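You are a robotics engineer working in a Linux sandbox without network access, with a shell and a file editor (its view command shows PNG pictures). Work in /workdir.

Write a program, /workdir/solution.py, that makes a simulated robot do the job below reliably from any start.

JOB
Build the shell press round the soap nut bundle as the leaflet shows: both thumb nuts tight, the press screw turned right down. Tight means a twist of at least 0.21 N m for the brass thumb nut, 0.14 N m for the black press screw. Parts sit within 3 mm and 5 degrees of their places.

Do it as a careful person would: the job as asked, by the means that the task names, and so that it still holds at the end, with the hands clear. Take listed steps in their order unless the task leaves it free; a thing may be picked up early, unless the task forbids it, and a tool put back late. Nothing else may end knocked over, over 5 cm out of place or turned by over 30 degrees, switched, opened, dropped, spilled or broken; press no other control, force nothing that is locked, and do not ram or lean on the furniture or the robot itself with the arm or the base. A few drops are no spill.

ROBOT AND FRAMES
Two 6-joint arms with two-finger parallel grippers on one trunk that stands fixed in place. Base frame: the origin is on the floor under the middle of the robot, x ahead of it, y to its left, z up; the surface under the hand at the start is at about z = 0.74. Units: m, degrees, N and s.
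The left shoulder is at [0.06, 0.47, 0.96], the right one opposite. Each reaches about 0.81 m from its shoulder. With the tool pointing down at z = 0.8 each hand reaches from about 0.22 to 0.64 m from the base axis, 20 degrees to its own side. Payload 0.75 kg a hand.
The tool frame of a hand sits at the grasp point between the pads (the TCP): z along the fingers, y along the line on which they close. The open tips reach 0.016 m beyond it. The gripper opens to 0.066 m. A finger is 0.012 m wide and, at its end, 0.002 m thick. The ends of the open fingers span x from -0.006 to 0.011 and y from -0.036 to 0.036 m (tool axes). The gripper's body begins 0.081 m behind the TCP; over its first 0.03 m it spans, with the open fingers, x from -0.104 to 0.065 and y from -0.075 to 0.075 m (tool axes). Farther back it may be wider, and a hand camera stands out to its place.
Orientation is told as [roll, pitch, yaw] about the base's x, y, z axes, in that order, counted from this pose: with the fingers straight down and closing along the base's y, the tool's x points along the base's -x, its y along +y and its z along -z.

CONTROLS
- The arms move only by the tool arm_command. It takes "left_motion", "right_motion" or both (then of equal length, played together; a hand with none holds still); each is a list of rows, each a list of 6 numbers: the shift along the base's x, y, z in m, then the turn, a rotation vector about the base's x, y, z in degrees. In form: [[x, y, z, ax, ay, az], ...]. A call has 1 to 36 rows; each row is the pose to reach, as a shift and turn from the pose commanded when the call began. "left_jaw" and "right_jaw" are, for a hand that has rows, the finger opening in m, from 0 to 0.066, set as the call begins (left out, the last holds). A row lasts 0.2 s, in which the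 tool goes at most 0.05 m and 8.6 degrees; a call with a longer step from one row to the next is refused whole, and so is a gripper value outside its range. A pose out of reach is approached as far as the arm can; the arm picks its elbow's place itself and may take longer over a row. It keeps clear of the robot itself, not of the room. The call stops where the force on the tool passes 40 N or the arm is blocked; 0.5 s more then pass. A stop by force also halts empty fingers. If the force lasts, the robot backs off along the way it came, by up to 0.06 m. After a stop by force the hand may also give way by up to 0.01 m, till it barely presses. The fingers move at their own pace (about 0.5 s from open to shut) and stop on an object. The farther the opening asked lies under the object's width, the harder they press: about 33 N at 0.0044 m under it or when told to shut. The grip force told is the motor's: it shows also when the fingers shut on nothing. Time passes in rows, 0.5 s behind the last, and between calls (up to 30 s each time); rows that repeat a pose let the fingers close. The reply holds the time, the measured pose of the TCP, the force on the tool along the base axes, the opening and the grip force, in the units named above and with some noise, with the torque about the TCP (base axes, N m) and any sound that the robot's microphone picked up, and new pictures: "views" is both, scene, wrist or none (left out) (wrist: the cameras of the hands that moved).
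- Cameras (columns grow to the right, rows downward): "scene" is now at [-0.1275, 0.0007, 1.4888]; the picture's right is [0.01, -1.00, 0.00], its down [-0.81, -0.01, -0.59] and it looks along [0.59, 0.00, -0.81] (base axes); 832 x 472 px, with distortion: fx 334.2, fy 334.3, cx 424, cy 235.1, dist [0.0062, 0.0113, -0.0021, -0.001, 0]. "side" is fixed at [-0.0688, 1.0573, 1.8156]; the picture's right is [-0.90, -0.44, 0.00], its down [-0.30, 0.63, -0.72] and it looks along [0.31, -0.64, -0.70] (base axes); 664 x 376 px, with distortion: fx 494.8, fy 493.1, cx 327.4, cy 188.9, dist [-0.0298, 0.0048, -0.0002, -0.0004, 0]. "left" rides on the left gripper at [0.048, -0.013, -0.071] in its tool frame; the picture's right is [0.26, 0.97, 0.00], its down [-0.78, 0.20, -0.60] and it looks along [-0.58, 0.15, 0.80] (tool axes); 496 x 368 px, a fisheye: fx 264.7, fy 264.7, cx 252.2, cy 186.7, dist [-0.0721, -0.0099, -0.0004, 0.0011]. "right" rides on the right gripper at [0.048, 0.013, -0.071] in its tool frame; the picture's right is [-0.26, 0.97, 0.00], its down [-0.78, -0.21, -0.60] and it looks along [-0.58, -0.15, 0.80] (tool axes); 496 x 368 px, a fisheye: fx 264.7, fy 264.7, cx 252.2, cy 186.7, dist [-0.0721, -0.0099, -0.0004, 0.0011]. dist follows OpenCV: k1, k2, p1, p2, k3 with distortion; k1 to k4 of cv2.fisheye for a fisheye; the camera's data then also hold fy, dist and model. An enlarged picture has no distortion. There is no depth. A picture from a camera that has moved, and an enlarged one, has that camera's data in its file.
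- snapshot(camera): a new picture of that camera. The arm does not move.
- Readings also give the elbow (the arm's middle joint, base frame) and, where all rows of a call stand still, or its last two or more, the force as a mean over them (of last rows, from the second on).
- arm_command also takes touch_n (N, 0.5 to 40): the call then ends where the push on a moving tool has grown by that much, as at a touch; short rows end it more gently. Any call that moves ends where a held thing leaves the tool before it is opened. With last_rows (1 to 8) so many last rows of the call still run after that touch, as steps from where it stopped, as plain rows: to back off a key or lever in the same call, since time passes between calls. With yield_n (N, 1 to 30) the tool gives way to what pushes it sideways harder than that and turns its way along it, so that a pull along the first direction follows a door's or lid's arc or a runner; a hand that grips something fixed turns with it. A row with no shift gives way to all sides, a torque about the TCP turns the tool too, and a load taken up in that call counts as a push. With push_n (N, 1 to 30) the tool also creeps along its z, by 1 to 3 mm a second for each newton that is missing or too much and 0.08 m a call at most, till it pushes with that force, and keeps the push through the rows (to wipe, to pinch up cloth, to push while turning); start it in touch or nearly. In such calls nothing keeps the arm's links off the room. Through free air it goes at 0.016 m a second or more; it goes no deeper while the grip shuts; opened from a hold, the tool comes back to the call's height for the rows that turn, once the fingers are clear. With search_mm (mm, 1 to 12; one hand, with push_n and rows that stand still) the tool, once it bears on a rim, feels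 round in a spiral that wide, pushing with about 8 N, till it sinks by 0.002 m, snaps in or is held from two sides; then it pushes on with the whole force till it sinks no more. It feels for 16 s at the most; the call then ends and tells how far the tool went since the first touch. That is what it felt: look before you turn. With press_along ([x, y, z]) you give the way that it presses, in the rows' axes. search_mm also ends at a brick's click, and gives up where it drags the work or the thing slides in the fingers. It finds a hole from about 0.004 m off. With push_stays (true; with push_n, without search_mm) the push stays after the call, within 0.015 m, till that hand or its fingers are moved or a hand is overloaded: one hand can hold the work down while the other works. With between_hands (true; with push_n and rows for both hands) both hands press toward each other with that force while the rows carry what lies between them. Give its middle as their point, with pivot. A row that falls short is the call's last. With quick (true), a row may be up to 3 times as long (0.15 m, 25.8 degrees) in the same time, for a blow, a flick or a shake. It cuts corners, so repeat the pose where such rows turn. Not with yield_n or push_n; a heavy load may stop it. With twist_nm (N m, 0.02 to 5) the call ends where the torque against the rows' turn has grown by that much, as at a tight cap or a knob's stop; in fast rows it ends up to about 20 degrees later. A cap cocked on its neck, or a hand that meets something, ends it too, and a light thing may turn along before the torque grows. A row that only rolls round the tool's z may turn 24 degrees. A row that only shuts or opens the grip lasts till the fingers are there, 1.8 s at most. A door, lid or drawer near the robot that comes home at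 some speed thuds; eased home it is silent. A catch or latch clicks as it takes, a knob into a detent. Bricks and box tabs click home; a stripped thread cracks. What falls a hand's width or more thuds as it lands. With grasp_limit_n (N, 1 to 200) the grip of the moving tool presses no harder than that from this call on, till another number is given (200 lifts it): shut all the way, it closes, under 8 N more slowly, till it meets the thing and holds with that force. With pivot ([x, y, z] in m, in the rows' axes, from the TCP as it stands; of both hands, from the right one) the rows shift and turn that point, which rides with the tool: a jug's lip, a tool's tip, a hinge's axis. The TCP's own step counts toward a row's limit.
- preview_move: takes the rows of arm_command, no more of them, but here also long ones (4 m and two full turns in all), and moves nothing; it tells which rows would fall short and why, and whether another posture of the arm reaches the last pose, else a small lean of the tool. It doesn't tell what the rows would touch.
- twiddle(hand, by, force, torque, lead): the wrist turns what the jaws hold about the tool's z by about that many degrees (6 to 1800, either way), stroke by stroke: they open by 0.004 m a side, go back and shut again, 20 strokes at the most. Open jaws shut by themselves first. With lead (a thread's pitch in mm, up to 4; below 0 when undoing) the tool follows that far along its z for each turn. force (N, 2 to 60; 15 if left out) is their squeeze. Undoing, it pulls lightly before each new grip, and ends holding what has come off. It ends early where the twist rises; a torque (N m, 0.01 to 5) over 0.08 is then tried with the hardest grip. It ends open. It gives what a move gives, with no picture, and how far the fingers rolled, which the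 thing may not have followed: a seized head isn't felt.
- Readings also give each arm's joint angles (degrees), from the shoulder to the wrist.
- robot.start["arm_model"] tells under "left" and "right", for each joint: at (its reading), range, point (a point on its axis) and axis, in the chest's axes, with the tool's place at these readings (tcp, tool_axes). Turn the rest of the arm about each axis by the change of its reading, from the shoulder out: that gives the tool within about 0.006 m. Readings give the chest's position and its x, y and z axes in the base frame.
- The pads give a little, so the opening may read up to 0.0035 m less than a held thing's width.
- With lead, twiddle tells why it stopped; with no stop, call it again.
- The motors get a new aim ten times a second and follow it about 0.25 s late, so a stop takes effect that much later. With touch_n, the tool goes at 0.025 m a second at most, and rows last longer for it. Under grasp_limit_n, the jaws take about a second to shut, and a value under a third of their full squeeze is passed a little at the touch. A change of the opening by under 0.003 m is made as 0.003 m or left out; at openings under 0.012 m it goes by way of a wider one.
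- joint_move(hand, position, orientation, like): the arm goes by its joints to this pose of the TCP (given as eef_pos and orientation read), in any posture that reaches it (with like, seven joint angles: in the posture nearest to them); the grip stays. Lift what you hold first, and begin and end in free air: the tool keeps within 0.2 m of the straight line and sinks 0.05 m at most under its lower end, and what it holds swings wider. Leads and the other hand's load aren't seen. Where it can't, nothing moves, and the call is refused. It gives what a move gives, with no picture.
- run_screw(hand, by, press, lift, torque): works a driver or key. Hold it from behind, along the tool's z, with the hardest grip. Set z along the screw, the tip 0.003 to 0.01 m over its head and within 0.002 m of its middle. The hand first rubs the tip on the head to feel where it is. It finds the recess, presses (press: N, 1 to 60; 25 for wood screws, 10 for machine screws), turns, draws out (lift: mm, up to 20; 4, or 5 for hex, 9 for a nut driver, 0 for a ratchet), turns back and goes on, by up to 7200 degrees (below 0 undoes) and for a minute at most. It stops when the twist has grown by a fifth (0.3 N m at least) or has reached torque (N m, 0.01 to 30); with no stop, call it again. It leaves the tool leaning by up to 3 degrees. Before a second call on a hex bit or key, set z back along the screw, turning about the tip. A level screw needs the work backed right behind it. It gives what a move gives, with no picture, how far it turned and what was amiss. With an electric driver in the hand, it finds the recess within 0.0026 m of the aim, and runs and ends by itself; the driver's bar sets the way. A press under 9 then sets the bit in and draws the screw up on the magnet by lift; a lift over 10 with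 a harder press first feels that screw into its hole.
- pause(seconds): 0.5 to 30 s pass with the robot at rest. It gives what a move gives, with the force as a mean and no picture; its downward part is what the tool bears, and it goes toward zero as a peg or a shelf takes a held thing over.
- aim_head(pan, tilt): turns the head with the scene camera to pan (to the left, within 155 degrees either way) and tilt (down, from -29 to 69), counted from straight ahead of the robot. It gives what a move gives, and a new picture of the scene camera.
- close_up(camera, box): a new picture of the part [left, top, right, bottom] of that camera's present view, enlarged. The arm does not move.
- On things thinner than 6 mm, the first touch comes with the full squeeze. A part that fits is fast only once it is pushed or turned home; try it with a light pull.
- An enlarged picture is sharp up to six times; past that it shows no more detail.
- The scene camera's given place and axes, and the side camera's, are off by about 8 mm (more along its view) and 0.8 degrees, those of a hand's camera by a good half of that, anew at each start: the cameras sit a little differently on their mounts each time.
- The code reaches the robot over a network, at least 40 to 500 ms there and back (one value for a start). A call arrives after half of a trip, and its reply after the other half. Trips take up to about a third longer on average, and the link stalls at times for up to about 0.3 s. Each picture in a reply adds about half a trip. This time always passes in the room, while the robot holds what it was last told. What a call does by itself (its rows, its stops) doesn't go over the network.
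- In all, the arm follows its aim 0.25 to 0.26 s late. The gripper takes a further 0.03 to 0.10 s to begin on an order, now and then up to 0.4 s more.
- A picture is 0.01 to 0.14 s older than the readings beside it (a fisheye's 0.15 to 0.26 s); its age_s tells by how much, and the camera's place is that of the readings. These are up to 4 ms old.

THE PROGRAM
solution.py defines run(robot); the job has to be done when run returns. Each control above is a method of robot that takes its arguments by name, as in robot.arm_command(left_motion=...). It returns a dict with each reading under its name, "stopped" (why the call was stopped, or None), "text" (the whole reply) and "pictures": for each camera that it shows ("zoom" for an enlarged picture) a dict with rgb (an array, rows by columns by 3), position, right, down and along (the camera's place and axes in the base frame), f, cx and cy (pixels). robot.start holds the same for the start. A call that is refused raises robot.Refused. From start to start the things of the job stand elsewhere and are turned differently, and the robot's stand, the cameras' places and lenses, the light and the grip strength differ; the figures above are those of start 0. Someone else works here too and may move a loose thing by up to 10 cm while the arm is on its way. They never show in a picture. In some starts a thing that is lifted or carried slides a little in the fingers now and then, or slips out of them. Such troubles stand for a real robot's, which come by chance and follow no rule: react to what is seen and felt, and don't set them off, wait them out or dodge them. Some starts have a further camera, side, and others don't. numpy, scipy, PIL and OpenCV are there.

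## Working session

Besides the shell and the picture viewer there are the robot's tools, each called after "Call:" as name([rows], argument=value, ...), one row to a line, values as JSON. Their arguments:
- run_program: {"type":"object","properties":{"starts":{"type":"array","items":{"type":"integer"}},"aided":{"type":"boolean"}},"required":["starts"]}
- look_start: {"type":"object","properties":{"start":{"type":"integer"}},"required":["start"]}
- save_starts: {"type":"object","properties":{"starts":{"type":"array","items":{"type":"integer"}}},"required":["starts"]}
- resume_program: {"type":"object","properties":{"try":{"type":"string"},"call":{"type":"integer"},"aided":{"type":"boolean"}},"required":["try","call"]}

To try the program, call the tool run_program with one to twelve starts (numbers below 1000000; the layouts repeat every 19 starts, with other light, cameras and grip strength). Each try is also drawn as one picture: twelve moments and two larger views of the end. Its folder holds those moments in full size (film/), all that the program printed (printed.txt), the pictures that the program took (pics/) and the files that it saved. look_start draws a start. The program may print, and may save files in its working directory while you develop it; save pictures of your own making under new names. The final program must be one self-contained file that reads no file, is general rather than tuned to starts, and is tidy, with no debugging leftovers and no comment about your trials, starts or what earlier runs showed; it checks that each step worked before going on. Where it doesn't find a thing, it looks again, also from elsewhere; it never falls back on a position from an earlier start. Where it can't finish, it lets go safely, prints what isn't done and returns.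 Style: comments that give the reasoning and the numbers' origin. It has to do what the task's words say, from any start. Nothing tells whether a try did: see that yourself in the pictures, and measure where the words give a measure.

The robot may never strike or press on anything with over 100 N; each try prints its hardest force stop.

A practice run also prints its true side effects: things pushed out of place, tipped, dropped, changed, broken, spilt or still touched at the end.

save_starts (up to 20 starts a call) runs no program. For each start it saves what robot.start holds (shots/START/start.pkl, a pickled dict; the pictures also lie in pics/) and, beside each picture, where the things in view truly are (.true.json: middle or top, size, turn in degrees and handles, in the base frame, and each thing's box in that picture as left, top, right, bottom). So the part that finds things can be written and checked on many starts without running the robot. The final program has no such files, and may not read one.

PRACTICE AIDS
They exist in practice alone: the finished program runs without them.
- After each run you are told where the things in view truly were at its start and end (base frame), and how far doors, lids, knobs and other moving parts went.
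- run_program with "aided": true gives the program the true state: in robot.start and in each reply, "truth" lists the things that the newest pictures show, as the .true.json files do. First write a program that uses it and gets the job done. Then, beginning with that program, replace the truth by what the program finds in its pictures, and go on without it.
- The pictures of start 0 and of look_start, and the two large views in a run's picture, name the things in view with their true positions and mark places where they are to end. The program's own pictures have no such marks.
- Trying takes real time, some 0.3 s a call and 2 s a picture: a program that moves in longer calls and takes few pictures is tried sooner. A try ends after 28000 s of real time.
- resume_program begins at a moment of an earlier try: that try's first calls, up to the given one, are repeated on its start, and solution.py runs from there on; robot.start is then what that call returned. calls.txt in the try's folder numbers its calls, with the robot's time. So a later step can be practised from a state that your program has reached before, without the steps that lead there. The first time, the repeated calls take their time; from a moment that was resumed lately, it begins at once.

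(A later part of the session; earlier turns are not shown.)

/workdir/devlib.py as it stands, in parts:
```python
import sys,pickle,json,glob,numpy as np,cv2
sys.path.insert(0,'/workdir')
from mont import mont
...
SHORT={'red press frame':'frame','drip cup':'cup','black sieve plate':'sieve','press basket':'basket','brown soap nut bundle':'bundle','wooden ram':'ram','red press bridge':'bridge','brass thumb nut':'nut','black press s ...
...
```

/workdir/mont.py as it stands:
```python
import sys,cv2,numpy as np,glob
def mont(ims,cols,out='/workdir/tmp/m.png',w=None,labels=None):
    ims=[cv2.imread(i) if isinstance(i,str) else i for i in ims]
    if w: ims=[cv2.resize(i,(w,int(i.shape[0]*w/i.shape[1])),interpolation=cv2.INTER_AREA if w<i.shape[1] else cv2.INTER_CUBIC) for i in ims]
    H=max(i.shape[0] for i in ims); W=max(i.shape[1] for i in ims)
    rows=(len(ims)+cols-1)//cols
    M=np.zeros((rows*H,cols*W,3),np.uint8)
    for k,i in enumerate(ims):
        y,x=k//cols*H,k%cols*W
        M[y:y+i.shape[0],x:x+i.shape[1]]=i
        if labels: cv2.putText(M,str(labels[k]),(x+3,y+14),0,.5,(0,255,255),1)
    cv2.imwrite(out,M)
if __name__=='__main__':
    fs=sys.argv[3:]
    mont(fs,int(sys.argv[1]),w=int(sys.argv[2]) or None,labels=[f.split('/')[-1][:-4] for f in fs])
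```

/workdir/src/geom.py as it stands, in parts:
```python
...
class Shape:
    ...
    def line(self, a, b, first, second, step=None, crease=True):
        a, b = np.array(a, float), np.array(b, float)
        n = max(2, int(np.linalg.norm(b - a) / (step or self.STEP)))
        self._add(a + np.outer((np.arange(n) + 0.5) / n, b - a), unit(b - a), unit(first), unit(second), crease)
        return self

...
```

Call:
run_program(starts=[0,1,2,3,4,5,6,7,8,10,11,12])

```text
start 0: the program ran to its end; ended at 10 s after 8 calls; force stops 0; side effects: none; picture: runs/007_start0/film.png
truly, at the start (base frame, m): red press frame middle [0.507, -0.031, 0.823], turned -78.0 degrees; drip cup middle [0.596, 0.12, 0.77], turned -92.0 degrees; black sieve plate middle [0.599, 0.269, 0.756], turned 139.0 degrees; press basket middle [0.506, 0.124, 0.772], turned -92.0 degrees; brown soap nut bundle middle [0.525, 0.282, 0.76], turned 97.0 degrees; wooden ram middle [0.499, 0.196, 0.763], turned 120.0 degrees; red press bridge middle [0.44, -0.286, 0.761], turned 76.0 degrees; brass thumb nut middle [0.544, -0.175, 0.755], turned -169.0 degrees; brass thumb nut middle [0.517, -0.289, 0.755], turned 112.0 degrees; black press screw middle [0.591, -0.23, 0.773], turned -92.0 degrees; teal t-shirt middle [0.511, 0.543, 0.772], its own corners (two of the hem, then the upper outer ends) [[0.515, 0.464, 0.741], [0.507, 0.536, 0.741], [0.609, 0.592, 0.741], [0.434, 0.488, 0.741]], the middle of its top edge [0.534, 0.627, 0.745], 20% lying open; teal parts board middle [0.519, -0.027, 0.755], turned -92.0 degrees
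truly, at the end (base frame, m): red press frame middle [0.507, -0.031, 0.823], turned -78.0 degrees; drip cup middle [0.596, 0.12, 0.77], turned -92.0 degrees; black sieve plate middle [0.599, 0.269, 0.756], turned 139.0 degrees; press basket middle [0.506, 0.124, 0.772], turned -92.0 degrees; brown soap nut bundle middle [0.525, 0.282, 0.76], turned 97.0 degrees; wooden ram middle [0.499, 0.196, 0.763], turned 120.0 degrees; red press bridge middle [0.44, -0.286, 0.761], turned 76.0 degrees; brass thumb nut middle [0.544, -0.175, 0.755], turned -169.0 degrees; brass thumb nut middle [0.517, -0.289, 0.755], turned 112.0 degrees; black press screw middle [0.591, -0.23, 0.773], turned -92.0 degrees; teal t-shirt middle [0.511, 0.543, 0.772], its own corners (two of the hem, then the upper outer ends) [[0.515, 0.464, 0.741], [0.507, 0.536, 0.741], [0.609, 0.592, 0.741], [0.434, 0.488, 0.741]], the middle of its top edge [0.534, 0.627, 0.745], 20% lying open

start 1: the program ran to its end; ended at 9 s after 8 calls; force stops 0; side effects: none; picture: runs/007_start1/film.png
truly, at the start (base frame, m): red press frame middle [0.527, 0.073, 0.823], turned 164.0 degrees; drip cup middle [0.644, 0.196, 0.77], turned -79.0 degrees; black sieve plate middle [0.563, 0.323, 0.756], turned -97.0 degrees; press basket middle [0.518, 0.187, 0.772], turned -91.0 degrees; brown soap nut bundle middle [0.502, 0.257, 0.763], turned 74.0 degrees; wooden ram middle [0.434, 0.198, 0.763], turned 96.0 degrees; red press bridge middle [0.413, -0.135, 0.761], turned 75.0 degrees; brass thumb nut middle [0.53, -0.109, 0.755], turned -118.0 degrees; brass thumb nut middle [0.573, -0.24, 0.755], turned 105.0 degrees; black press screw middle [0.609, -0.166, 0.773], turned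 -91.0 degrees; teal parts board middle [0.534, 0.036, 0.755], turned -91.0 degrees
truly, at the end (base frame, m): red press frame middle [0.527, 0.073, 0.823], turned 164.0 degrees; drip cup middle [0.644, 0.196, 0.77], turned -79.0 degrees; black sieve plate middle [0.563, 0.323, 0.756], turned -97.0 degrees; press basket middle [0.518, 0.187, 0.772], turned -91.0 degrees; brown soap nut bundle middle [0.502, 0.257, 0.763], turned 74.0 degrees; wooden ram middle [0.434, 0.198, 0.763], turned 96.0 degrees; red press bridge middle [0.413, -0.135, 0.761], turned 75.0 degrees; brass thumb nut middle [0.53, -0.109, 0.755], turned -118.0 degrees; brass thumb nut middle [0.573, -0.24, 0.755], turned 105.0 degrees; black press screw middle [0.609, -0.166, 0.773], turned -91.0 degrees; teal t-shirt middle [0.511, 0.593, 0.772], its own corners (two of the hem, then the upper outer ends) [[0.515, 0.514, 0.741], [0.507, 0.586, 0.741], [0.609, 0.642, 0.741], [0.434, 0.538, 0.741]], the middle of its top edge [0.534, 0.677, 0.745], 20% lying open

start 2: the program ran to its end; ended at 8 s after 8 calls; force stops 0; side effects: none; picture: runs/007_start2/film.png
truly, at the start (base frame, m): red press frame middle [0.504, -0.041, 0.823], turned -149.0 degrees; drip cup middle [0.6, 0.12, 0.77], turned -90.0 degrees; black sieve plate middle [0.607, 0.268, 0.756], turned -10.0 degrees; press basket middle [0.519, 0.145, 0.772], turned 18.0 degrees; brown soap nut bundle middle [0.522, 0.267, 0.763], turned 172.0 degrees; wooden ram middle [0.392, 0.136, 0.763], turned -123.0 degrees; red press bridge middle [0.404, -0.196, 0.761], turned 173.0 degrees; brass thumb nut middle [0.525, -0.19, 0.755], turned -90.0 degrees; brass thumb nut middle [0.544, -0.324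, 0.755], turned 159.0 degrees; black press screw middle [0.623, -0.22, 0.773], turned -73.0 degrees; teal parts board middle [0.53, -0.03, 0.755], turned -90.0 degrees
truly, at the end (base frame, m): red press frame middle [0.504, -0.041, 0.823], turned -149.0 degrees; drip cup middle [0.6, 0.12, 0.77], turned -90.0 degrees; black sieve plate middle [0.607, 0.268, 0.756], turned -10.0 degrees; press basket middle [0.519, 0.145, 0.772], turned 18.0 degrees; brown soap nut bundle middle [0.522, 0.267, 0.763], turned 172.0 degrees; wooden ram middle [0.392, 0.136, 0.763], turned -123.0 degrees; red press bridge middle [0.404, -0.196, 0.761], turned 173.0 degrees; brass thumb nut middle [0.525, -0.19, 0.755], turned -90.0 degrees; brass thumb nut middle [0.544, -0.324, 0.755], turned 159.0 degrees; black press screw middle [0.623, -0.22, 0.773], turned -73.0 degrees; teal t-shirt middle [0.511, 0.543, 0.772], its own corners (two of the hem, then the upper outer ends) [[0.515, 0.464, 0.741], [0.507, 0.536, 0.741], [0.609, 0.592, 0.741], [0.434, 0.488, 0.741]], the middle of its top edge [0.534, 0.627, 0.745], 20% lying open

start 3: the program ran to its end; ended at 9 s after 8 calls; force stops 0; side effects: none; picture: runs/007_start3/film.png
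truly, at the start (base frame, m): red press frame middle [0.499, -0.025, 0.823], turned -171.0 degrees; drip cup middle [0.648, -0.057, 0.77], turned 127.0 degrees; black sieve plate middle [0.552, 0.204, 0.756], turned 50.0 degrees; press basket middle [0.591, 0.105, 0.772], turned 67.0 degrees; brown soap nut bundle middle [0.445, 0.119, 0.763], turned -15.0 degrees; wooden ram middle [0.411, 0.21, 0.763], turned 48.0 degrees; red press bridge middle [0.395, -0.186, 0.755], turned -52.0 degrees; brass thumb nut middle [0.552, -0.168, 0.755], turned 125.0 degrees; brass thumb nut middle [0.508, -0.301, 0.755], turned 38.0 degrees; black press screw middle [0.61, -0.23, 0.773], turned -90.0 degrees; teal parts board middle [0.53, -0.03, 0.755], turned -90.0 degrees
truly, at the end (base frame, m): red press frame middle [0.499, -0.025, 0.823], turned -171.0 degrees; drip cup middle [0.648, -0.057, 0.77], turned 127.0 degrees; black sieve plate middle [0.552, 0.204, 0.756], turned 50.0 degrees; press basket middle [0.591, 0.105, 0.772], turned 67.0 degrees; brown soap nut bundle middle [0.445, 0.119, 0.763], turned -15.0 degrees; wooden ram middle [0.411, 0.21, 0.763], turned 48.0 degrees; red press bridge middle [0.395, -0.186, 0.755], turned -52.0 degrees; brass thumb nut middle [0.552, -0.168, 0.755], turned 125.0 degrees; brass thumb nut middle [0.508, -0.301, 0.755], turned 38.0 degrees; black press screw middle [0.61, -0.23, 0.773], turned -90.0 degrees; teal t-shirt middle [0.511, 0.543, 0.772], its own corners (two of the hem, then the upper outer ends) [[0.515, 0.464, 0.741], [0.507, 0.536, 0.741], [0.609, 0.592, 0.741], [0.434, 0.488, 0.741]], the middle of its top edge [0.534, 0.627, 0.745], 20% lying open

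start 4: the program ran to its end; ended at 9 s after 8 calls; force stops 0; side effects: none; picture: runs/007_start4/film.png
truly, at the start (base frame, m): red press frame middle [0.516, -0.091, 0.823], turned -91.0 degrees; drip cup middle [0.622, -0.085, 0.77], turned -77.0 degrees; black sieve plate middle [0.575, 0.148, 0.756], turned -91.0 degrees; press basket middle [0.497, 0.047, 0.772], turned -58.0 degrees; brown soap nut bundle middle [0.485, 0.15, 0.763], turned -91.0 degrees; wooden ram middle [0.649, 0.197, 0.763], turned 159.0 degrees; red press bridge middle [0.394, -0.305, 0.76], turned -2.0 degrees; brass thumb nut middle [0.506, -0.215, 0.755], turned 63.0 degrees; brass thumb nut middle [0.516, -0.348, 0.755], turned 88.0 degrees; black press screw middle [0.596, -0.242, 0.773], turned -29.0 degrees; teal parts board middle [0.501, -0.091, 0.755], turned -91.0 degrees
truly, at the end (base frame, m): red press frame middle [0.516, -0.091, 0.823], turned -91.0 degrees; drip cup middle [0.622, -0.085, 0.77], turned -77.0 degrees; black sieve plate middle [0.575, 0.148, 0.756], turned -91.0 degrees; press basket middle [0.497, 0.047, 0.772], turned -58.0 degrees; brown soap nut bundle middle [0.485, 0.15, 0.763], turned -91.0 degrees; wooden ram middle [0.649, 0.197, 0.763], turned 159.0 degrees; red press bridge middle [0.394, -0.305, 0.76], turned -2.0 degrees; brass thumb nut middle [0.506, -0.215, 0.755], turned 63.0 degrees; brass thumb nut middle [0.516, -0.348, 0.755], turned 88.0 degrees; black press screw middle [0.596, -0.242, 0.773], turned -29.0 degrees; teal t-shirt middle [0.511, 0.493, 0.772], its own corners (two of the hem, then the upper outer ends) [[0.515, 0.414, 0.741], [0.507, 0.486, 0.741], [0.609, 0.542, 0.741], [0.434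, 0.438, 0.741]], the middle of its top edge [0.534, 0.577, 0.745], 20% lying open

start 5: the program ran to its end; ended at 8 s after 8 calls; force stops 0; side effects: none; picture: runs/007_start5/film.png
truly, at the start (base frame, m): red press frame middle [0.541, 0.015, 0.823], turned -90.0 degrees; drip cup middle [0.645, 0.164, 0.77], turned -5.0 degrees; black sieve plate middle [0.597, 0.255, 0.756], turned -90.0 degrees; press basket middle [0.507, 0.166, 0.772], turned -90.0 degrees; brown soap nut bundle middle [0.517, 0.303, 0.763], turned 98.0 degrees; wooden ram middle [0.679, 0.314, 0.761], turned -123.0 degrees; red press bridge middle [0.374, -0.157, 0.758], turned -173.0 degrees; brass thumb nut middle [0.517, -0.108, 0.755], turned -28.0 degrees; brass thumb nut middle [0.406, -0.225, 0.755], turned -111.0 degrees; black press screw middle [0.59, -0.14, 0.773], turned -119.0 degrees; teal parts board middle [0.526, 0.015, 0.755], turned -90.0 degrees
truly, at the end (base frame, m): red press frame middle [0.541, 0.015, 0.823], turned -90.0 degrees; drip cup middle [0.645, 0.164, 0.77], turned -5.0 degrees; black sieve plate middle [0.597, 0.255, 0.756], turned -90.0 degrees; press basket middle [0.507, 0.166, 0.772], turned -90.0 degrees; brown soap nut bundle middle [0.517, 0.303, 0.763], turned 98.0 degrees; wooden ram middle [0.679, 0.314, 0.761], turned -123.0 degrees; red press bridge middle [0.374, -0.157, 0.758], turned -173.0 degrees; brass thumb nut middle [0.517, -0.108, 0.755], turned -28.0 degrees; brass thumb nut middle [0.406, -0.225, 0.755], turned -111.0 degrees; black press screw middle [0.59, -0.14, 0.773], turned -119.0 degrees; teal t-shirt middle [0.511, 0.593, 0.772], its own corners (two of the hem, then the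 upper outer ends) [[0.515, 0.514, 0.741], [0.507, 0.586, 0.741], [0.609, 0.642, 0.741], [0.434, 0.538, 0.741]], the middle of its top edge [0.534, 0.677, 0.745], 20% lying open

start 6: the program ran to its end; ended at 9 s after 8 calls; force stops 0; side effects: none; picture: runs/007_start6/film.png
truly, at the start (base frame, m): red press frame middle [0.539, -0.074, 0.823], turned -89.0 degrees; drip cup middle [0.644, 0.005, 0.77], turned 26.0 degrees; black sieve plate middle [0.589, 0.22, 0.756], turned -67.0 degrees; press basket middle [0.521, 0.073, 0.772], turned 4.0 degrees; brown soap nut bundle middle [0.445, 0.123, 0.763], turned -62.0 degrees; wooden ram middle [0.37, 0.112, 0.761], turned -91.0 degrees; red press bridge middle [0.496, -0.381, 0.754], turned 166.0 degrees; brass thumb nut middle [0.532, -0.223, 0.755], turned -40.0 degrees; brass thumb nut middle [0.542, -0.304, 0.755], turned 34.0 degrees; black press screw middle [0.606, -0.273, 0.773], turned -89.0 degrees; teal parts board middle [0.524, -0.074, 0.755], turned -89.0 degrees
truly, at the end (base frame, m): red press frame middle [0.539, -0.074, 0.823], turned -89.0 degrees; drip cup middle [0.644, 0.005, 0.77], turned 26.0 degrees; black sieve plate middle [0.589, 0.22, 0.756], turned -67.0 degrees; press basket middle [0.521, 0.073, 0.772], turned 4.0 degrees; brown soap nut bundle middle [0.445, 0.123, 0.763], turned -62.0 degrees; wooden ram middle [0.37, 0.112, 0.761], turned -91.0 degrees; red press bridge middle [0.496, -0.381, 0.754], turned 166.0 degrees; brass thumb nut middle [0.532, -0.223, 0.755], turned -40.0 degrees; brass thumb nut middle [0.542, -0.304, 0.755], turned 34.0 degrees; black press screw middle [0.606, -0.273, 0.773], turned -89.0 degrees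; teal t-shirt middle [0.511, 0.493, 0.772], its own corners (two of the hem, then the upper outer ends) [[0.515, 0.414, 0.741], [0.507, 0.486, 0.741], [0.609, 0.542, 0.741], [0.434, 0.438, 0.741]], the middle of its top edge [0.534, 0.577, 0.745], 20% lying open

start 7: the program ran to its end; ended at 9 s after 8 calls; force stops 0; side effects: none; picture: runs/007_start7/film.png
truly, at the start (base frame, m): red press frame middle [0.511, 0.004, 0.823], turned -25.0 degrees; drip cup middle [0.621, 0.169, 0.77], turned 84.0 degrees; black sieve plate middle [0.629, 0.307, 0.756], turned 168.0 degrees; press basket middle [0.512, 0.236, 0.772], turned 118.0 degrees; brown soap nut bundle middle [0.545, 0.335, 0.759], turned -57.0 degrees; wooden ram middle [0.409, 0.242, 0.763], turned -18.0 degrees; red press bridge middle [0.445, -0.18, 0.765], turned -90.0 degrees; brass thumb nut middle [0.525, -0.14, 0.755], turned -90.0 degrees; brass thumb nut middle [0.549, -0.225, 0.755], turned 115.0 degrees; black press screw middle [0.61, -0.18, 0.773], turned -90.0 degrees; teal parts board middle [0.53, 0.02, 0.755], turned -90.0 degrees; teal t-shirt middle [0.511, 0.593, 0.772], its own corners (two of the hem, then the upper outer ends) [[0.515, 0.514, 0.741], [0.507, 0.586, 0.741], [0.609, 0.642, 0.741], [0.434, 0.538, 0.741]], the middle of its top edge [0.534, 0.677, 0.745], 20% lying open
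truly, at the end (base frame, m): red press frame middle [0.511, 0.004, 0.823], turned -25.0 degrees; drip cup middle [0.621, 0.169, 0.77], turned 84.0 degrees; black sieve plate middle [0.629, 0.307, 0.756], turned 168.0 degrees; press basket middle [0.512, 0.236, 0.772], turned 118.0 degrees; brown soap nut bundle middle [0.545, 0.335, 0.759], turned -57.0 degrees; wooden ram middle [0.409, 0.242, 0.763], turned -18.0 degrees; red press bridge middle [0.445, -0.18, 0.765], turned -90.0 degrees; brass thumb nut middle [0.525, -0.14, 0.755], turned -90.0 degrees; brass thumb nut middle [0.549, -0.225, 0.755], turned 115.0 degrees; black press screw middle [0.61, -0.18, 0.773], turned -90.0 degrees; teal t-shirt middle [0.511, 0.593, 0.772], its own corners (two of the hem, then the upper outer ends) [[0.515, 0.514, 0.741], [0.507, 0.586, 0.741], [0.609, 0.642, 0.741], [0.434, 0.538, 0.741]], the middle of its top edge [0.534, 0.677, 0.745], 20% lying open

start 8: the program ran to its end; ended at 8 s after 8 calls; force stops 0; side effects: none; picture: runs/007_start8/film.png
truly, at the start (base frame, m): red press frame middle [0.581, 0.017, 0.823], turned 8.0 degrees; drip cup middle [0.625, 0.143, 0.77], turned -89.0 degrees; black sieve plate middle [0.407, 0.184, 0.756], turned -121.0 degrees; press basket middle [0.507, 0.141, 0.772], turned -88.0 degrees; brown soap nut bundle middle [0.563, 0.229, 0.763], turned 58.0 degrees; wooden ram middle [0.681, 0.28, 0.76], turned -86.0 degrees; red press bridge middle [0.414, -0.175, 0.761], turned -55.0 degrees; brass thumb nut middle [0.512, -0.158, 0.755], turned 102.0 degrees; brass thumb nut middle [0.475, -0.305, 0.755], turned 65.0 degrees; black press screw middle [0.617, -0.206, 0.773], turned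 -88.0 degrees; teal parts board middle [0.532, -0.008, 0.755], turned -88.0 degrees
truly, at the end (base frame, m): red press frame middle [0.581, 0.017, 0.823], turned 8.0 degrees; drip cup middle [0.625, 0.143, 0.77], turned -89.0 degrees; black sieve plate middle [0.407, 0.184, 0.756], turned -121.0 degrees; press basket middle [0.507, 0.141, 0.772], turned -88.0 degrees; brown soap nut bundle middle [0.563, 0.229, 0.763], turned 58.0 degrees; wooden ram middle [0.681, 0.28, 0.76], turned -86.0 degrees; red press bridge middle [0.414, -0.175, 0.761], turned -55.0 degrees; brass thumb nut middle [0.512, -0.158, 0.755], turned 102.0 degrees; brass thumb nut middle [0.475, -0.305, 0.755], turned 65.0 degrees; black press screw middle [0.617, -0.206, 0.773], turned -88.0 degrees; teal t-shirt middle [0.511, 0.543, 0.772], its own corners (two of the hem, then the upper outer ends) [[0.515, 0.464, 0.741], [0.507, 0.536, 0.741], [0.609, 0.592, 0.741], [0.434, 0.488, 0.741]], the middle of its top edge [0.534, 0.627, 0.745], 20% lying open

start 10: the program ran to its end; ended at 8 s after 8 calls; force stops 0; side effects: none; picture: runs/007_start10/film.png
truly, at the start (base frame, m): red press frame middle [0.574, -0.113, 0.823], turned -20.0 degrees; drip cup middle [0.607, 0.089, 0.77], turned -51.0 degrees; black sieve plate middle [0.616, 0.187, 0.756], turned -80.0 degrees; press basket middle [0.503, 0.074, 0.772], turned -89.0 degrees; brown soap nut bundle middle [0.384, 0.159, 0.763], turned -97.0 degrees; wooden ram middle [0.43, 0.069, 0.763], turned -48.0 degrees; red press bridge middle [0.388, -0.231, 0.755], turned 72.0 degrees; brass thumb nut middle [0.535, -0.232, 0.755], turned -160.0 degrees; brass thumb nut middle [0.589, -0.332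, 0.755], turned -171.0 degrees; black press screw middle [0.607, -0.275, 0.773], turned -89.0 degrees; teal parts board middle [0.525, -0.076, 0.755], turned -89.0 degrees
truly, at the end (base frame, m): red press frame middle [0.574, -0.113, 0.823], turned -20.0 degrees; drip cup middle [0.607, 0.089, 0.77], turned -51.0 degrees; black sieve plate middle [0.616, 0.187, 0.756], turned -80.0 degrees; press basket middle [0.503, 0.074, 0.772], turned -89.0 degrees; brown soap nut bundle middle [0.384, 0.159, 0.763], turned -97.0 degrees; wooden ram middle [0.43, 0.069, 0.763], turned -48.0 degrees; red press bridge middle [0.388, -0.231, 0.755], turned 72.0 degrees; brass thumb nut middle [0.535, -0.232, 0.755], turned -160.0 degrees; brass thumb nut middle [0.589, -0.332, 0.755], turned -171.0 degrees; black press screw middle [0.607, -0.275, 0.773], turned -89.0 degrees; teal t-shirt middle [0.511, 0.493, 0.772], its own corners (two of the hem, then the upper outer ends) [[0.515, 0.414, 0.741], [0.507, 0.486, 0.741], [0.609, 0.542, 0.741], [0.434, 0.438, 0.741]], the middle of its top edge [0.534, 0.577, 0.745], 20% lying open

start 11: the program ran to its end; ended at 9 s after 8 calls; force stops 0; side effects: none; picture: runs/007_start11/film.png
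truly, at the start (base frame, m): red press frame middle [0.551, -0.022, 0.823], turned -18.0 degrees; drip cup middle [0.601, 0.121, 0.77], turned -93.0 degrees; black sieve plate middle [0.621, 0.232, 0.756], turned 100.0 degrees; press basket middle [0.52, 0.157, 0.772], turned 0.0 degrees; brown soap nut bundle middle [0.516, 0.216, 0.763], turned -93.0 degrees; wooden ram middle [0.431, 0.149, 0.763], turned -77.0 degrees; red press bridge middle [0.4, -0.172, 0.762], turned 95.0 degrees; brass thumb nut middle [0.555, -0.156, 0.755], turned 48.0 degrees; brass thumb nut middle [0.508, -0.291, 0.755], turned 56.0 degrees; black press screw middle [0.591, -0.229, 0.773], turned -93.0 degrees; teal t-shirt middle [0.511, 0.543, 0.772], its own corners (two of the hem, then the upper outer ends) [[0.515, 0.464, 0.741], [0.507, 0.536, 0.741], [0.609, 0.592, 0.741], [0.434, 0.488, 0.741]], the middle of its top edge [0.534, 0.627, 0.745], 20% lying open; teal parts board middle [0.522, -0.024, 0.755], turned -93.0 degrees
truly, at the end (base frame, m): red press frame middle [0.551, -0.022, 0.823], turned -18.0 degrees; drip cup middle [0.601, 0.121, 0.77], turned -93.0 degrees; black sieve plate middle [0.621, 0.232, 0.756], turned 100.0 degrees; press basket middle [0.52, 0.157, 0.772], turned 0.0 degrees; brown soap nut bundle middle [0.516, 0.216, 0.763], turned -93.0 degrees; wooden ram middle [0.431, 0.149, 0.763], turned -77.0 degrees; red press bridge middle [0.4, -0.172, 0.762], turned 95.0 degrees; brass thumb nut middle [0.555, -0.156, 0.755], turned 48.0 degrees; brass thumb nut middle [0.508, -0.291, 0.755], turned 56.0 degrees; black press screw middle [0.591, -0.229, 0.773], turned -93.0 degrees; teal t-shirt middle [0.511, 0.543, 0.772], its own corners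 (two of the hem, then the upper outer ends) [[0.515, 0.464, 0.741], [0.507, 0.536, 0.741], [0.609, 0.592, 0.741], [0.434, 0.488, 0.741]], the middle of its top edge [0.534, 0.627, 0.745], 20% lying open

start 12: the program ran to its end; ended at 10 s after 8 calls; force stops 0; side effects: none; picture: runs/007_start12/film.png
truly, at the start (base frame, m): red press frame middle [0.503, -0.123, 0.823], turned 4.0 degrees; drip cup middle [0.635, 0.125, 0.77], turned -173.0 degrees; black sieve plate middle [0.592, 0.211, 0.756], turned -38.0 degrees; press basket middle [0.65, -0.154, 0.772], turned -91.0 degrees; brown soap nut bundle middle [0.493, 0.078, 0.763], turned -1.0 degrees; wooden ram middle [0.386, 0.16, 0.761], turned -175.0 degrees; red press bridge middle [0.445, -0.38, 0.754], turned 119.0 degrees; brass thumb nut middle [0.55, -0.239, 0.755], turned 73.0 degrees; brass thumb nut middle [0.596, -0.344, 0.755], turned 95.0 degrees; black press screw middle [0.613, -0.276, 0.773], turned -91.0 degrees; teal parts board middle [0.535, -0.075, 0.755], turned -91.0 degrees
truly, at the end (base frame, m): red press frame middle [0.503, -0.123, 0.823], turned 4.0 degrees; drip cup middle [0.635, 0.125, 0.77], turned -173.0 degrees; black sieve plate middle [0.592, 0.211, 0.756], turned -38.0 degrees; press basket middle [0.65, -0.154, 0.772], turned -91.0 degrees; brown soap nut bundle middle [0.493, 0.078, 0.763], turned -1.0 degrees; wooden ram middle [0.386, 0.16, 0.761], turned -175.0 degrees; red press bridge middle [0.445, -0.38, 0.754], turned 119.0 degrees; brass thumb nut middle [0.55, -0.239, 0.755], turned 73.0 degrees; brass thumb nut middle [0.596, -0.344, 0.755], turned 95.0 degrees; black press screw middle [0.613, -0.276,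 0.773], turned -91.0 degrees; teal t-shirt middle [0.511, 0.493, 0.772], its own corners (two of the hem, then the upper outer ends) [[0.515, 0.414, 0.741], [0.507, 0.486, 0.741], [0.609, 0.543, 0.741], [0.434, 0.438, 0.741]], the middle of its top edge [0.533, 0.577, 0.745], 20% lying open
```

```bash
cd /workdir && cat exp/e2.py | tail -22; grep -n "" runs/004_start9/printed.txt | tail -22 | cut -c1-220
cat > tmp/t13.py <<'E'
import sys; sys.path.insert(0,'/workdir')
from devlib import *
ims=[]
for s in range(19):
    im=np.full((270,380,3),255,np.uint8); k=440
    def px(p): return (int(190-p[1]*k),int(270-(p[0]-.17)*k))
    cv2.line(im,px((.19,.5)),px((.19,-.5)),(0,0,0),1)
    for t in json.load(open(f'shots/{s}/pics/000_scene.true.json'))['things']:
        n=SHORT.get(t['name'])
        if not n: continue
        c=np.array(t['centre'][:2]); a=np.radians(t['yaw']); R=np.array([[np.cos(a),-np.sin(a)],[np.sin(a),np.cos(a)]])
        col={'board':(160,160,0),'frame':(0,0,220),'bridge':(0,0,160)}.get(n,(0,0,0))
        if n in('board','frame','bridge'):
            sz={'board':(.6,.29),'frame':(.176,.104),'bridge':(.164,.03)}[n]
            cv2.polylines(im,[np.array([px(c+R@(np.array(q)*sz)/2) for q in((1,1),(1,-1),(-1,-1),(-1,1))])],True,col)
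            if n=='board':
                for q in((.165,-.085),(.235,-.085)): cv2.line(im,px(c+R@(q[0],q[1]-.018)),px(c+R@(q[0],q[1]+.018)),col,3)
                cv2.circle(im,px(c+R@(.2,.08)),4,col,-1)
        else:
            cv2.circle(im,px(c),int(t['size'][0]/2*k),col); cv2.putText(im,n[:2],(px(c)[0]-7,px(c)[1]+3),0,.35,(255,0,0) if not t['tilt'] else (0,0,255))
    cv2.putText(im,str(s),(3,14),0,.5,(0,0,0)); ims.append(im)
mont(ims,5)
E
python3 tmp/t13.py
```

```text
        D.go(h,[0.25,-0.02,1.08],tool(az,lean,roll),it=2); D.show(h)
        p,R=D.pose(h)
        zoom_at(D,'scene',sp,p-R[:,2]*0.06,0.11,'grip')
    D.save()
    # frame
    D.go(h,[0.35,-0.15,1.0],tool(35,45),it=2)
    post=np.array([0.545,-0.046,0.83])
    R=tool(35,45)
    D.go(h,post+[-0.08,-0.056,0.05],R,it=2); D.go(h,post+[-0.05,-0.035,0.0],R,it=2); D.go(h,post,R,it=2); D.show(h,'at post')
    D.call('snapshot',camera=h,tag='post')
    D.step(h,[0,0,0],hold=4,right_jaw=0.); D.show(h,'shut')
    def fr(): 
        r=D.call('snapshot',camera='scene'); print('    ',[ (t['centre'],t['yaw'],t['tilt']) for t in r['truth'] if 'frame' in t['name']])
    for i in range(4):
        D.step(h,[-0.012,-0.008,0],hold=3); D.show(h,'drag'); fr()
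    for i in range(6):
        D.step(h,[0,0,0.01],hold=3); D.show(h,'lift'); fr()
    for i in range(6):
        D.step(h,[0,0,-0.01],hold=3); D.show(h,'down')
    D.step(h,[0,0,0],hold=4,right_jaw=0.05); fr()
    D.step(h,[-0.05,-0.035,0.05])
    D.save()
14:     [([0.526, 0.002, 0.823], -102.0, 0)]
15:168 drag t 151.6 [0.499, -0.0677, 0.8286] [1.7, -45.6, 33.5] F [11.7, 14.6, -0.9] T [0.1, -0.06, -0.21] o 0.0129 32.2 q [44.6, 36.8, 0.0, 94.1, -57.7, 7.4, 65.1] 
16:     [([0.52, -0.008, 0.823], -106.0, 0)]
17:170 lift t 153.1 [0.4961, -0.0701, 0.829] [1.0, -44.7, 34.4] F [11.3, 12.8, -5.2] T [0.19, -0.17, 0.02] o 0.0125 32.2 q [44.6, 36.2, 0.0, 94.5, -50.7, 7.9, 57.6] 
18:     [([0.517, -0.012, 0.823], -108.0, 0)]
19:172 lift t 154.6 [0.4938, -0.0719, 0.8304] [0.5, -43.6, 34.9] F [10.2, 12.9, -7.3] T [0.21, -0.16, 0.07] o 0.0114 31.9 q [44.6, 35.7, 0.0, 94.6, -43.9, 8.9, 50.6] 
20:     [([0.515, -0.015, 0.823], -109.0, 0)]
21:174 lift t 156.1 [0.491, -0.0739, 0.8305] [0.3, -42.6, 34.8] F [10.2, 12.9, -11.5] T [0.17, -0.24, 0.01] o 0.0114 32.3 q [44.7, 35.3, 0.0, 94.7, -39.2, 10.1, 46.1] 
22:     [([0.512, -0.018, 0.823], -110.0, 0)]
23:176 lift t 157.6 [0.4889, -0.0757, 0.8308] [0.2, -41.5, 34.8] F [11.1, 13.2, -14.1] T [0.26, -0.22, 0.01] o 0.0114 32.1 q [44.8, 35.0, 0.0, 94.7, -34.7, 11.2, 41.6] 
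24:     [([0.511, -0.02, 0.823], -111.0, 0)]
25:178 lift t 159.1 [0.488, -0.0763, 0.8309] [0.0, -40.6, 34.9] F [13.0, 16.2, -15.9] T [0.27, -0.18, 0.11] o 0.011 32.4 q [44.8, 34.9, 0.0, 94.3, -31.1, 12.4, 37.9] 
26:     [([0.51, -0.021, 0.823], -112.0, 0)]
27:180 lift t 160.6 [0.4868, -0.0774, 0.831] [-0.2, -39.5, 35.1] F [13.9, 17.2, -19.5] T [0.27, -0.17, 0.05] o 0.011 31.8 q [44.8, 34.8, 0.0, 93.8, -27.4, 13.9, 34.3] 
28:     [([0.509, -0.022, 0.823], -112.0, 0)]
29:182 down t 162.1 [0.4865, -0.0774, 0.8309] [-0.4, -39.9, 35.0] F [9.2, 12.7, -12.8] T [-0.08, 0.07, -0.2] o 0.011 32.1 q [44.9, 34.7, 0.0, 94.2, -30.1, 13.5, 37.0] 
30:183 down t 163.5 [0.4863, -0.0774, 0.8308] [-0.3, -40.7, 35.0] F [3.2, 6.8, -8.6] T [-0.07, 0.09, -0.08] o 0.011 31.8 q [45.0, 34.6, 0.0, 94.9, -33.6, 12.4, 40.5] 
31:184 down t 164.8 [0.4879, -0.0778, 0.8313] [-0.3, -41.7, 34.9] F [1.9, 5.2, -7.7] T [-0.03, 0.04, -0.12] o 0.011 32.2 q [44.9, 34.6, 0.0, 95.4, -38.0, 11.2, 44.9] 
32:185 down t 166.2 [0.4911, -0.0787, 0.8327] [-0.1, -42.8, 34.5] F [-1.6, 0.7, -9.6] T [-0.03, 0.02, -0.1] o 0.0106 32.2 q [44.6, 34.6, 0.0, 95.7, -43.4, 10.3, 50.4] 
33:186 down t 167.6 [0.4949, -0.0793, 0.832] [-0.1, -43.7, 34.2] F [-6.9, -5.6, 0.5] T [-0.1, 0.1, -0.09] o 0.0103 32.0 q [44.3, 34.9, 0.0, 95.7, -49.0, 9.4, 55.9] 
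34:187 down t 169.0 [0.4966, -0.0788, 0.8313] [0.1, -44.7, 33.9] F [-11.6, -9.5, 8.1] T [-0.22, 0.14, -0.15] o 0.0099 31.8 q [44.3, 35.2, 0.0, 95.9, -57.0, 8.5, 64.0] 
35:     [([0.513, -0.025, 0.823], -109.0, 0)]
```

View /workdir/tmp/m.png

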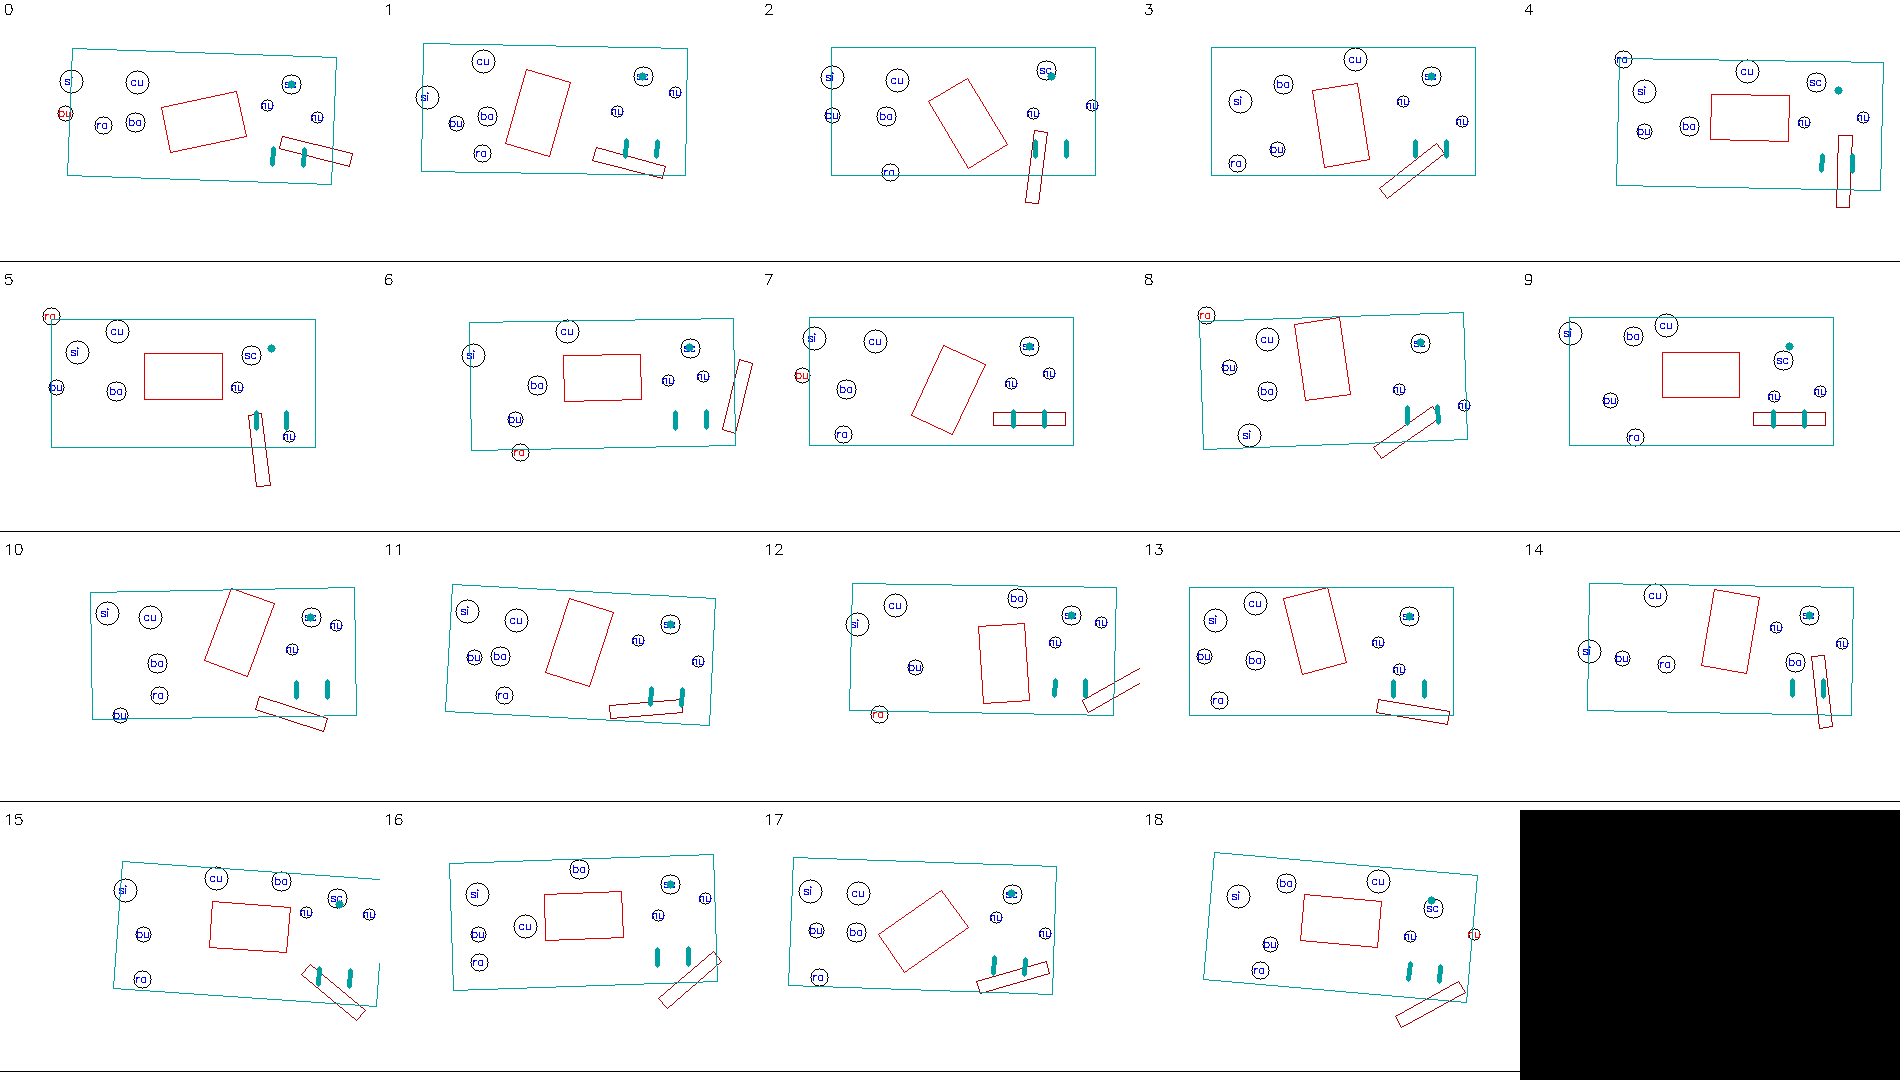

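```bash
cd /workdir
cat > tmp/t14.py <<'E'
import sys; sys.path.insert(0,'/workdir')
from devlib import *
def mosaic(tiles):
    f=tiles[0]['f']
    lo=np.min([-np.array([t['cx'],t['cy']])*f/t['f'] for t in tiles],0); hi=np.max([(np.array(t['rgb'].shape[1::-1])-[t['cx'],t['cy']])*f/t['f'] for t in tiles],0)
    size=(hi-lo).astype(int); out=np.zeros((size[1],size[0],3),np.uint8)
    for t in tiles:
        k=f/t['f']; M=np.array([[k,0,-lo[0]-k*(t['cx']-.5)-.5],[0,k,-lo[1]-k*(t['cy']-.5)-.5]])
        cv2.warpAffine(t['rgb'],M,tuple(size),out,cv2.INTER_CUBIC,cv2.BORDER_TRANSPARENT)
    return {**tiles[0],'rgb':out,'cx':-lo[0],'cy':-lo[1]}
ims=[];lab=[]
for s in (0,1,2,3,4,5,6,7,8,10,11,12):
    L=pickle.load(open(f'runs/007_start{s}/log.pkl','rb'))
    T=[l['reply']['pictures']['zoom'] for l in L['log'] if l['tag']=='map']
    m=mosaic(T); pickle.dump(m,open(f'tmp/mos{s}.pkl','wb'))
    if s<2: print([(t['f'],t['cx'],t['cy'],t['rgb'].shape,t['position'],t['along']) for t in T],m['rgb'].shape)
    ims.append(m['rgb'][...,::-1]); lab.append(s)
mont(ims,3,w=600,labels=lab)
for s in range(19):
    for f in glob.glob(f'shots/{s}/pics/*.true.json'):
        t=[t for t in json.load(open(f))['things'] if 'leaf' in t['name'] or 'card' in t['name'] or t['name'] not in SHORT and 'shirt' not in t['name']]
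        if t: print(s,[{k:v for k,v in x.items() if k!='box'} for x in t]); break
E
python3 tmp/t14.py | cut -c1-420 | head -8
```

```text
[(1343.0, 817.4, 424.9, (474, 832, 3), array([-0.13,  0.  ,  1.49]), array([ 0.59,  0.  , -0.81])), (1340.3, 816.5, -15.9, (474, 832, 3), array([-0.13,  0.  ,  1.49]), array([ 0.59,  0.  , -0.81])), (1343.0, 16.9, 424.9, (474, 832, 3), array([-0.13,  0.  ,  1.49]), array([ 0.59,  0.  , -0.81])), (1340.3, 17.7, -15.9, (474, 832, 3), array([-0.13,  0.  ,  1.49]), array([ 0.59,  0.  , -0.81]))] (915, 1634, 3)
[(1344.4, 818.5, 424.4, (474, 832, 3), array([-0.13, -0.  ,  1.49]), array([ 0.59, -0.  , -0.81])), (1344.4, 818.5, -17.1, (474, 832, 3), array([-0.13, -0.  ,  1.49]), array([ 0.59, -0.  , -0.81])), (1339.8, 17.3, 423.6, (474, 832, 3), array([-0.13, -0.  ,  1.49]), array([ 0.59, -0.  , -0.81])), (1339.8, 17.3, -16.3, (474, 832, 3), array([-0.13, -0.  ,  1.49]), array([ 0.59, -0.  , -0.81]))] (917, 1635, 3)
```

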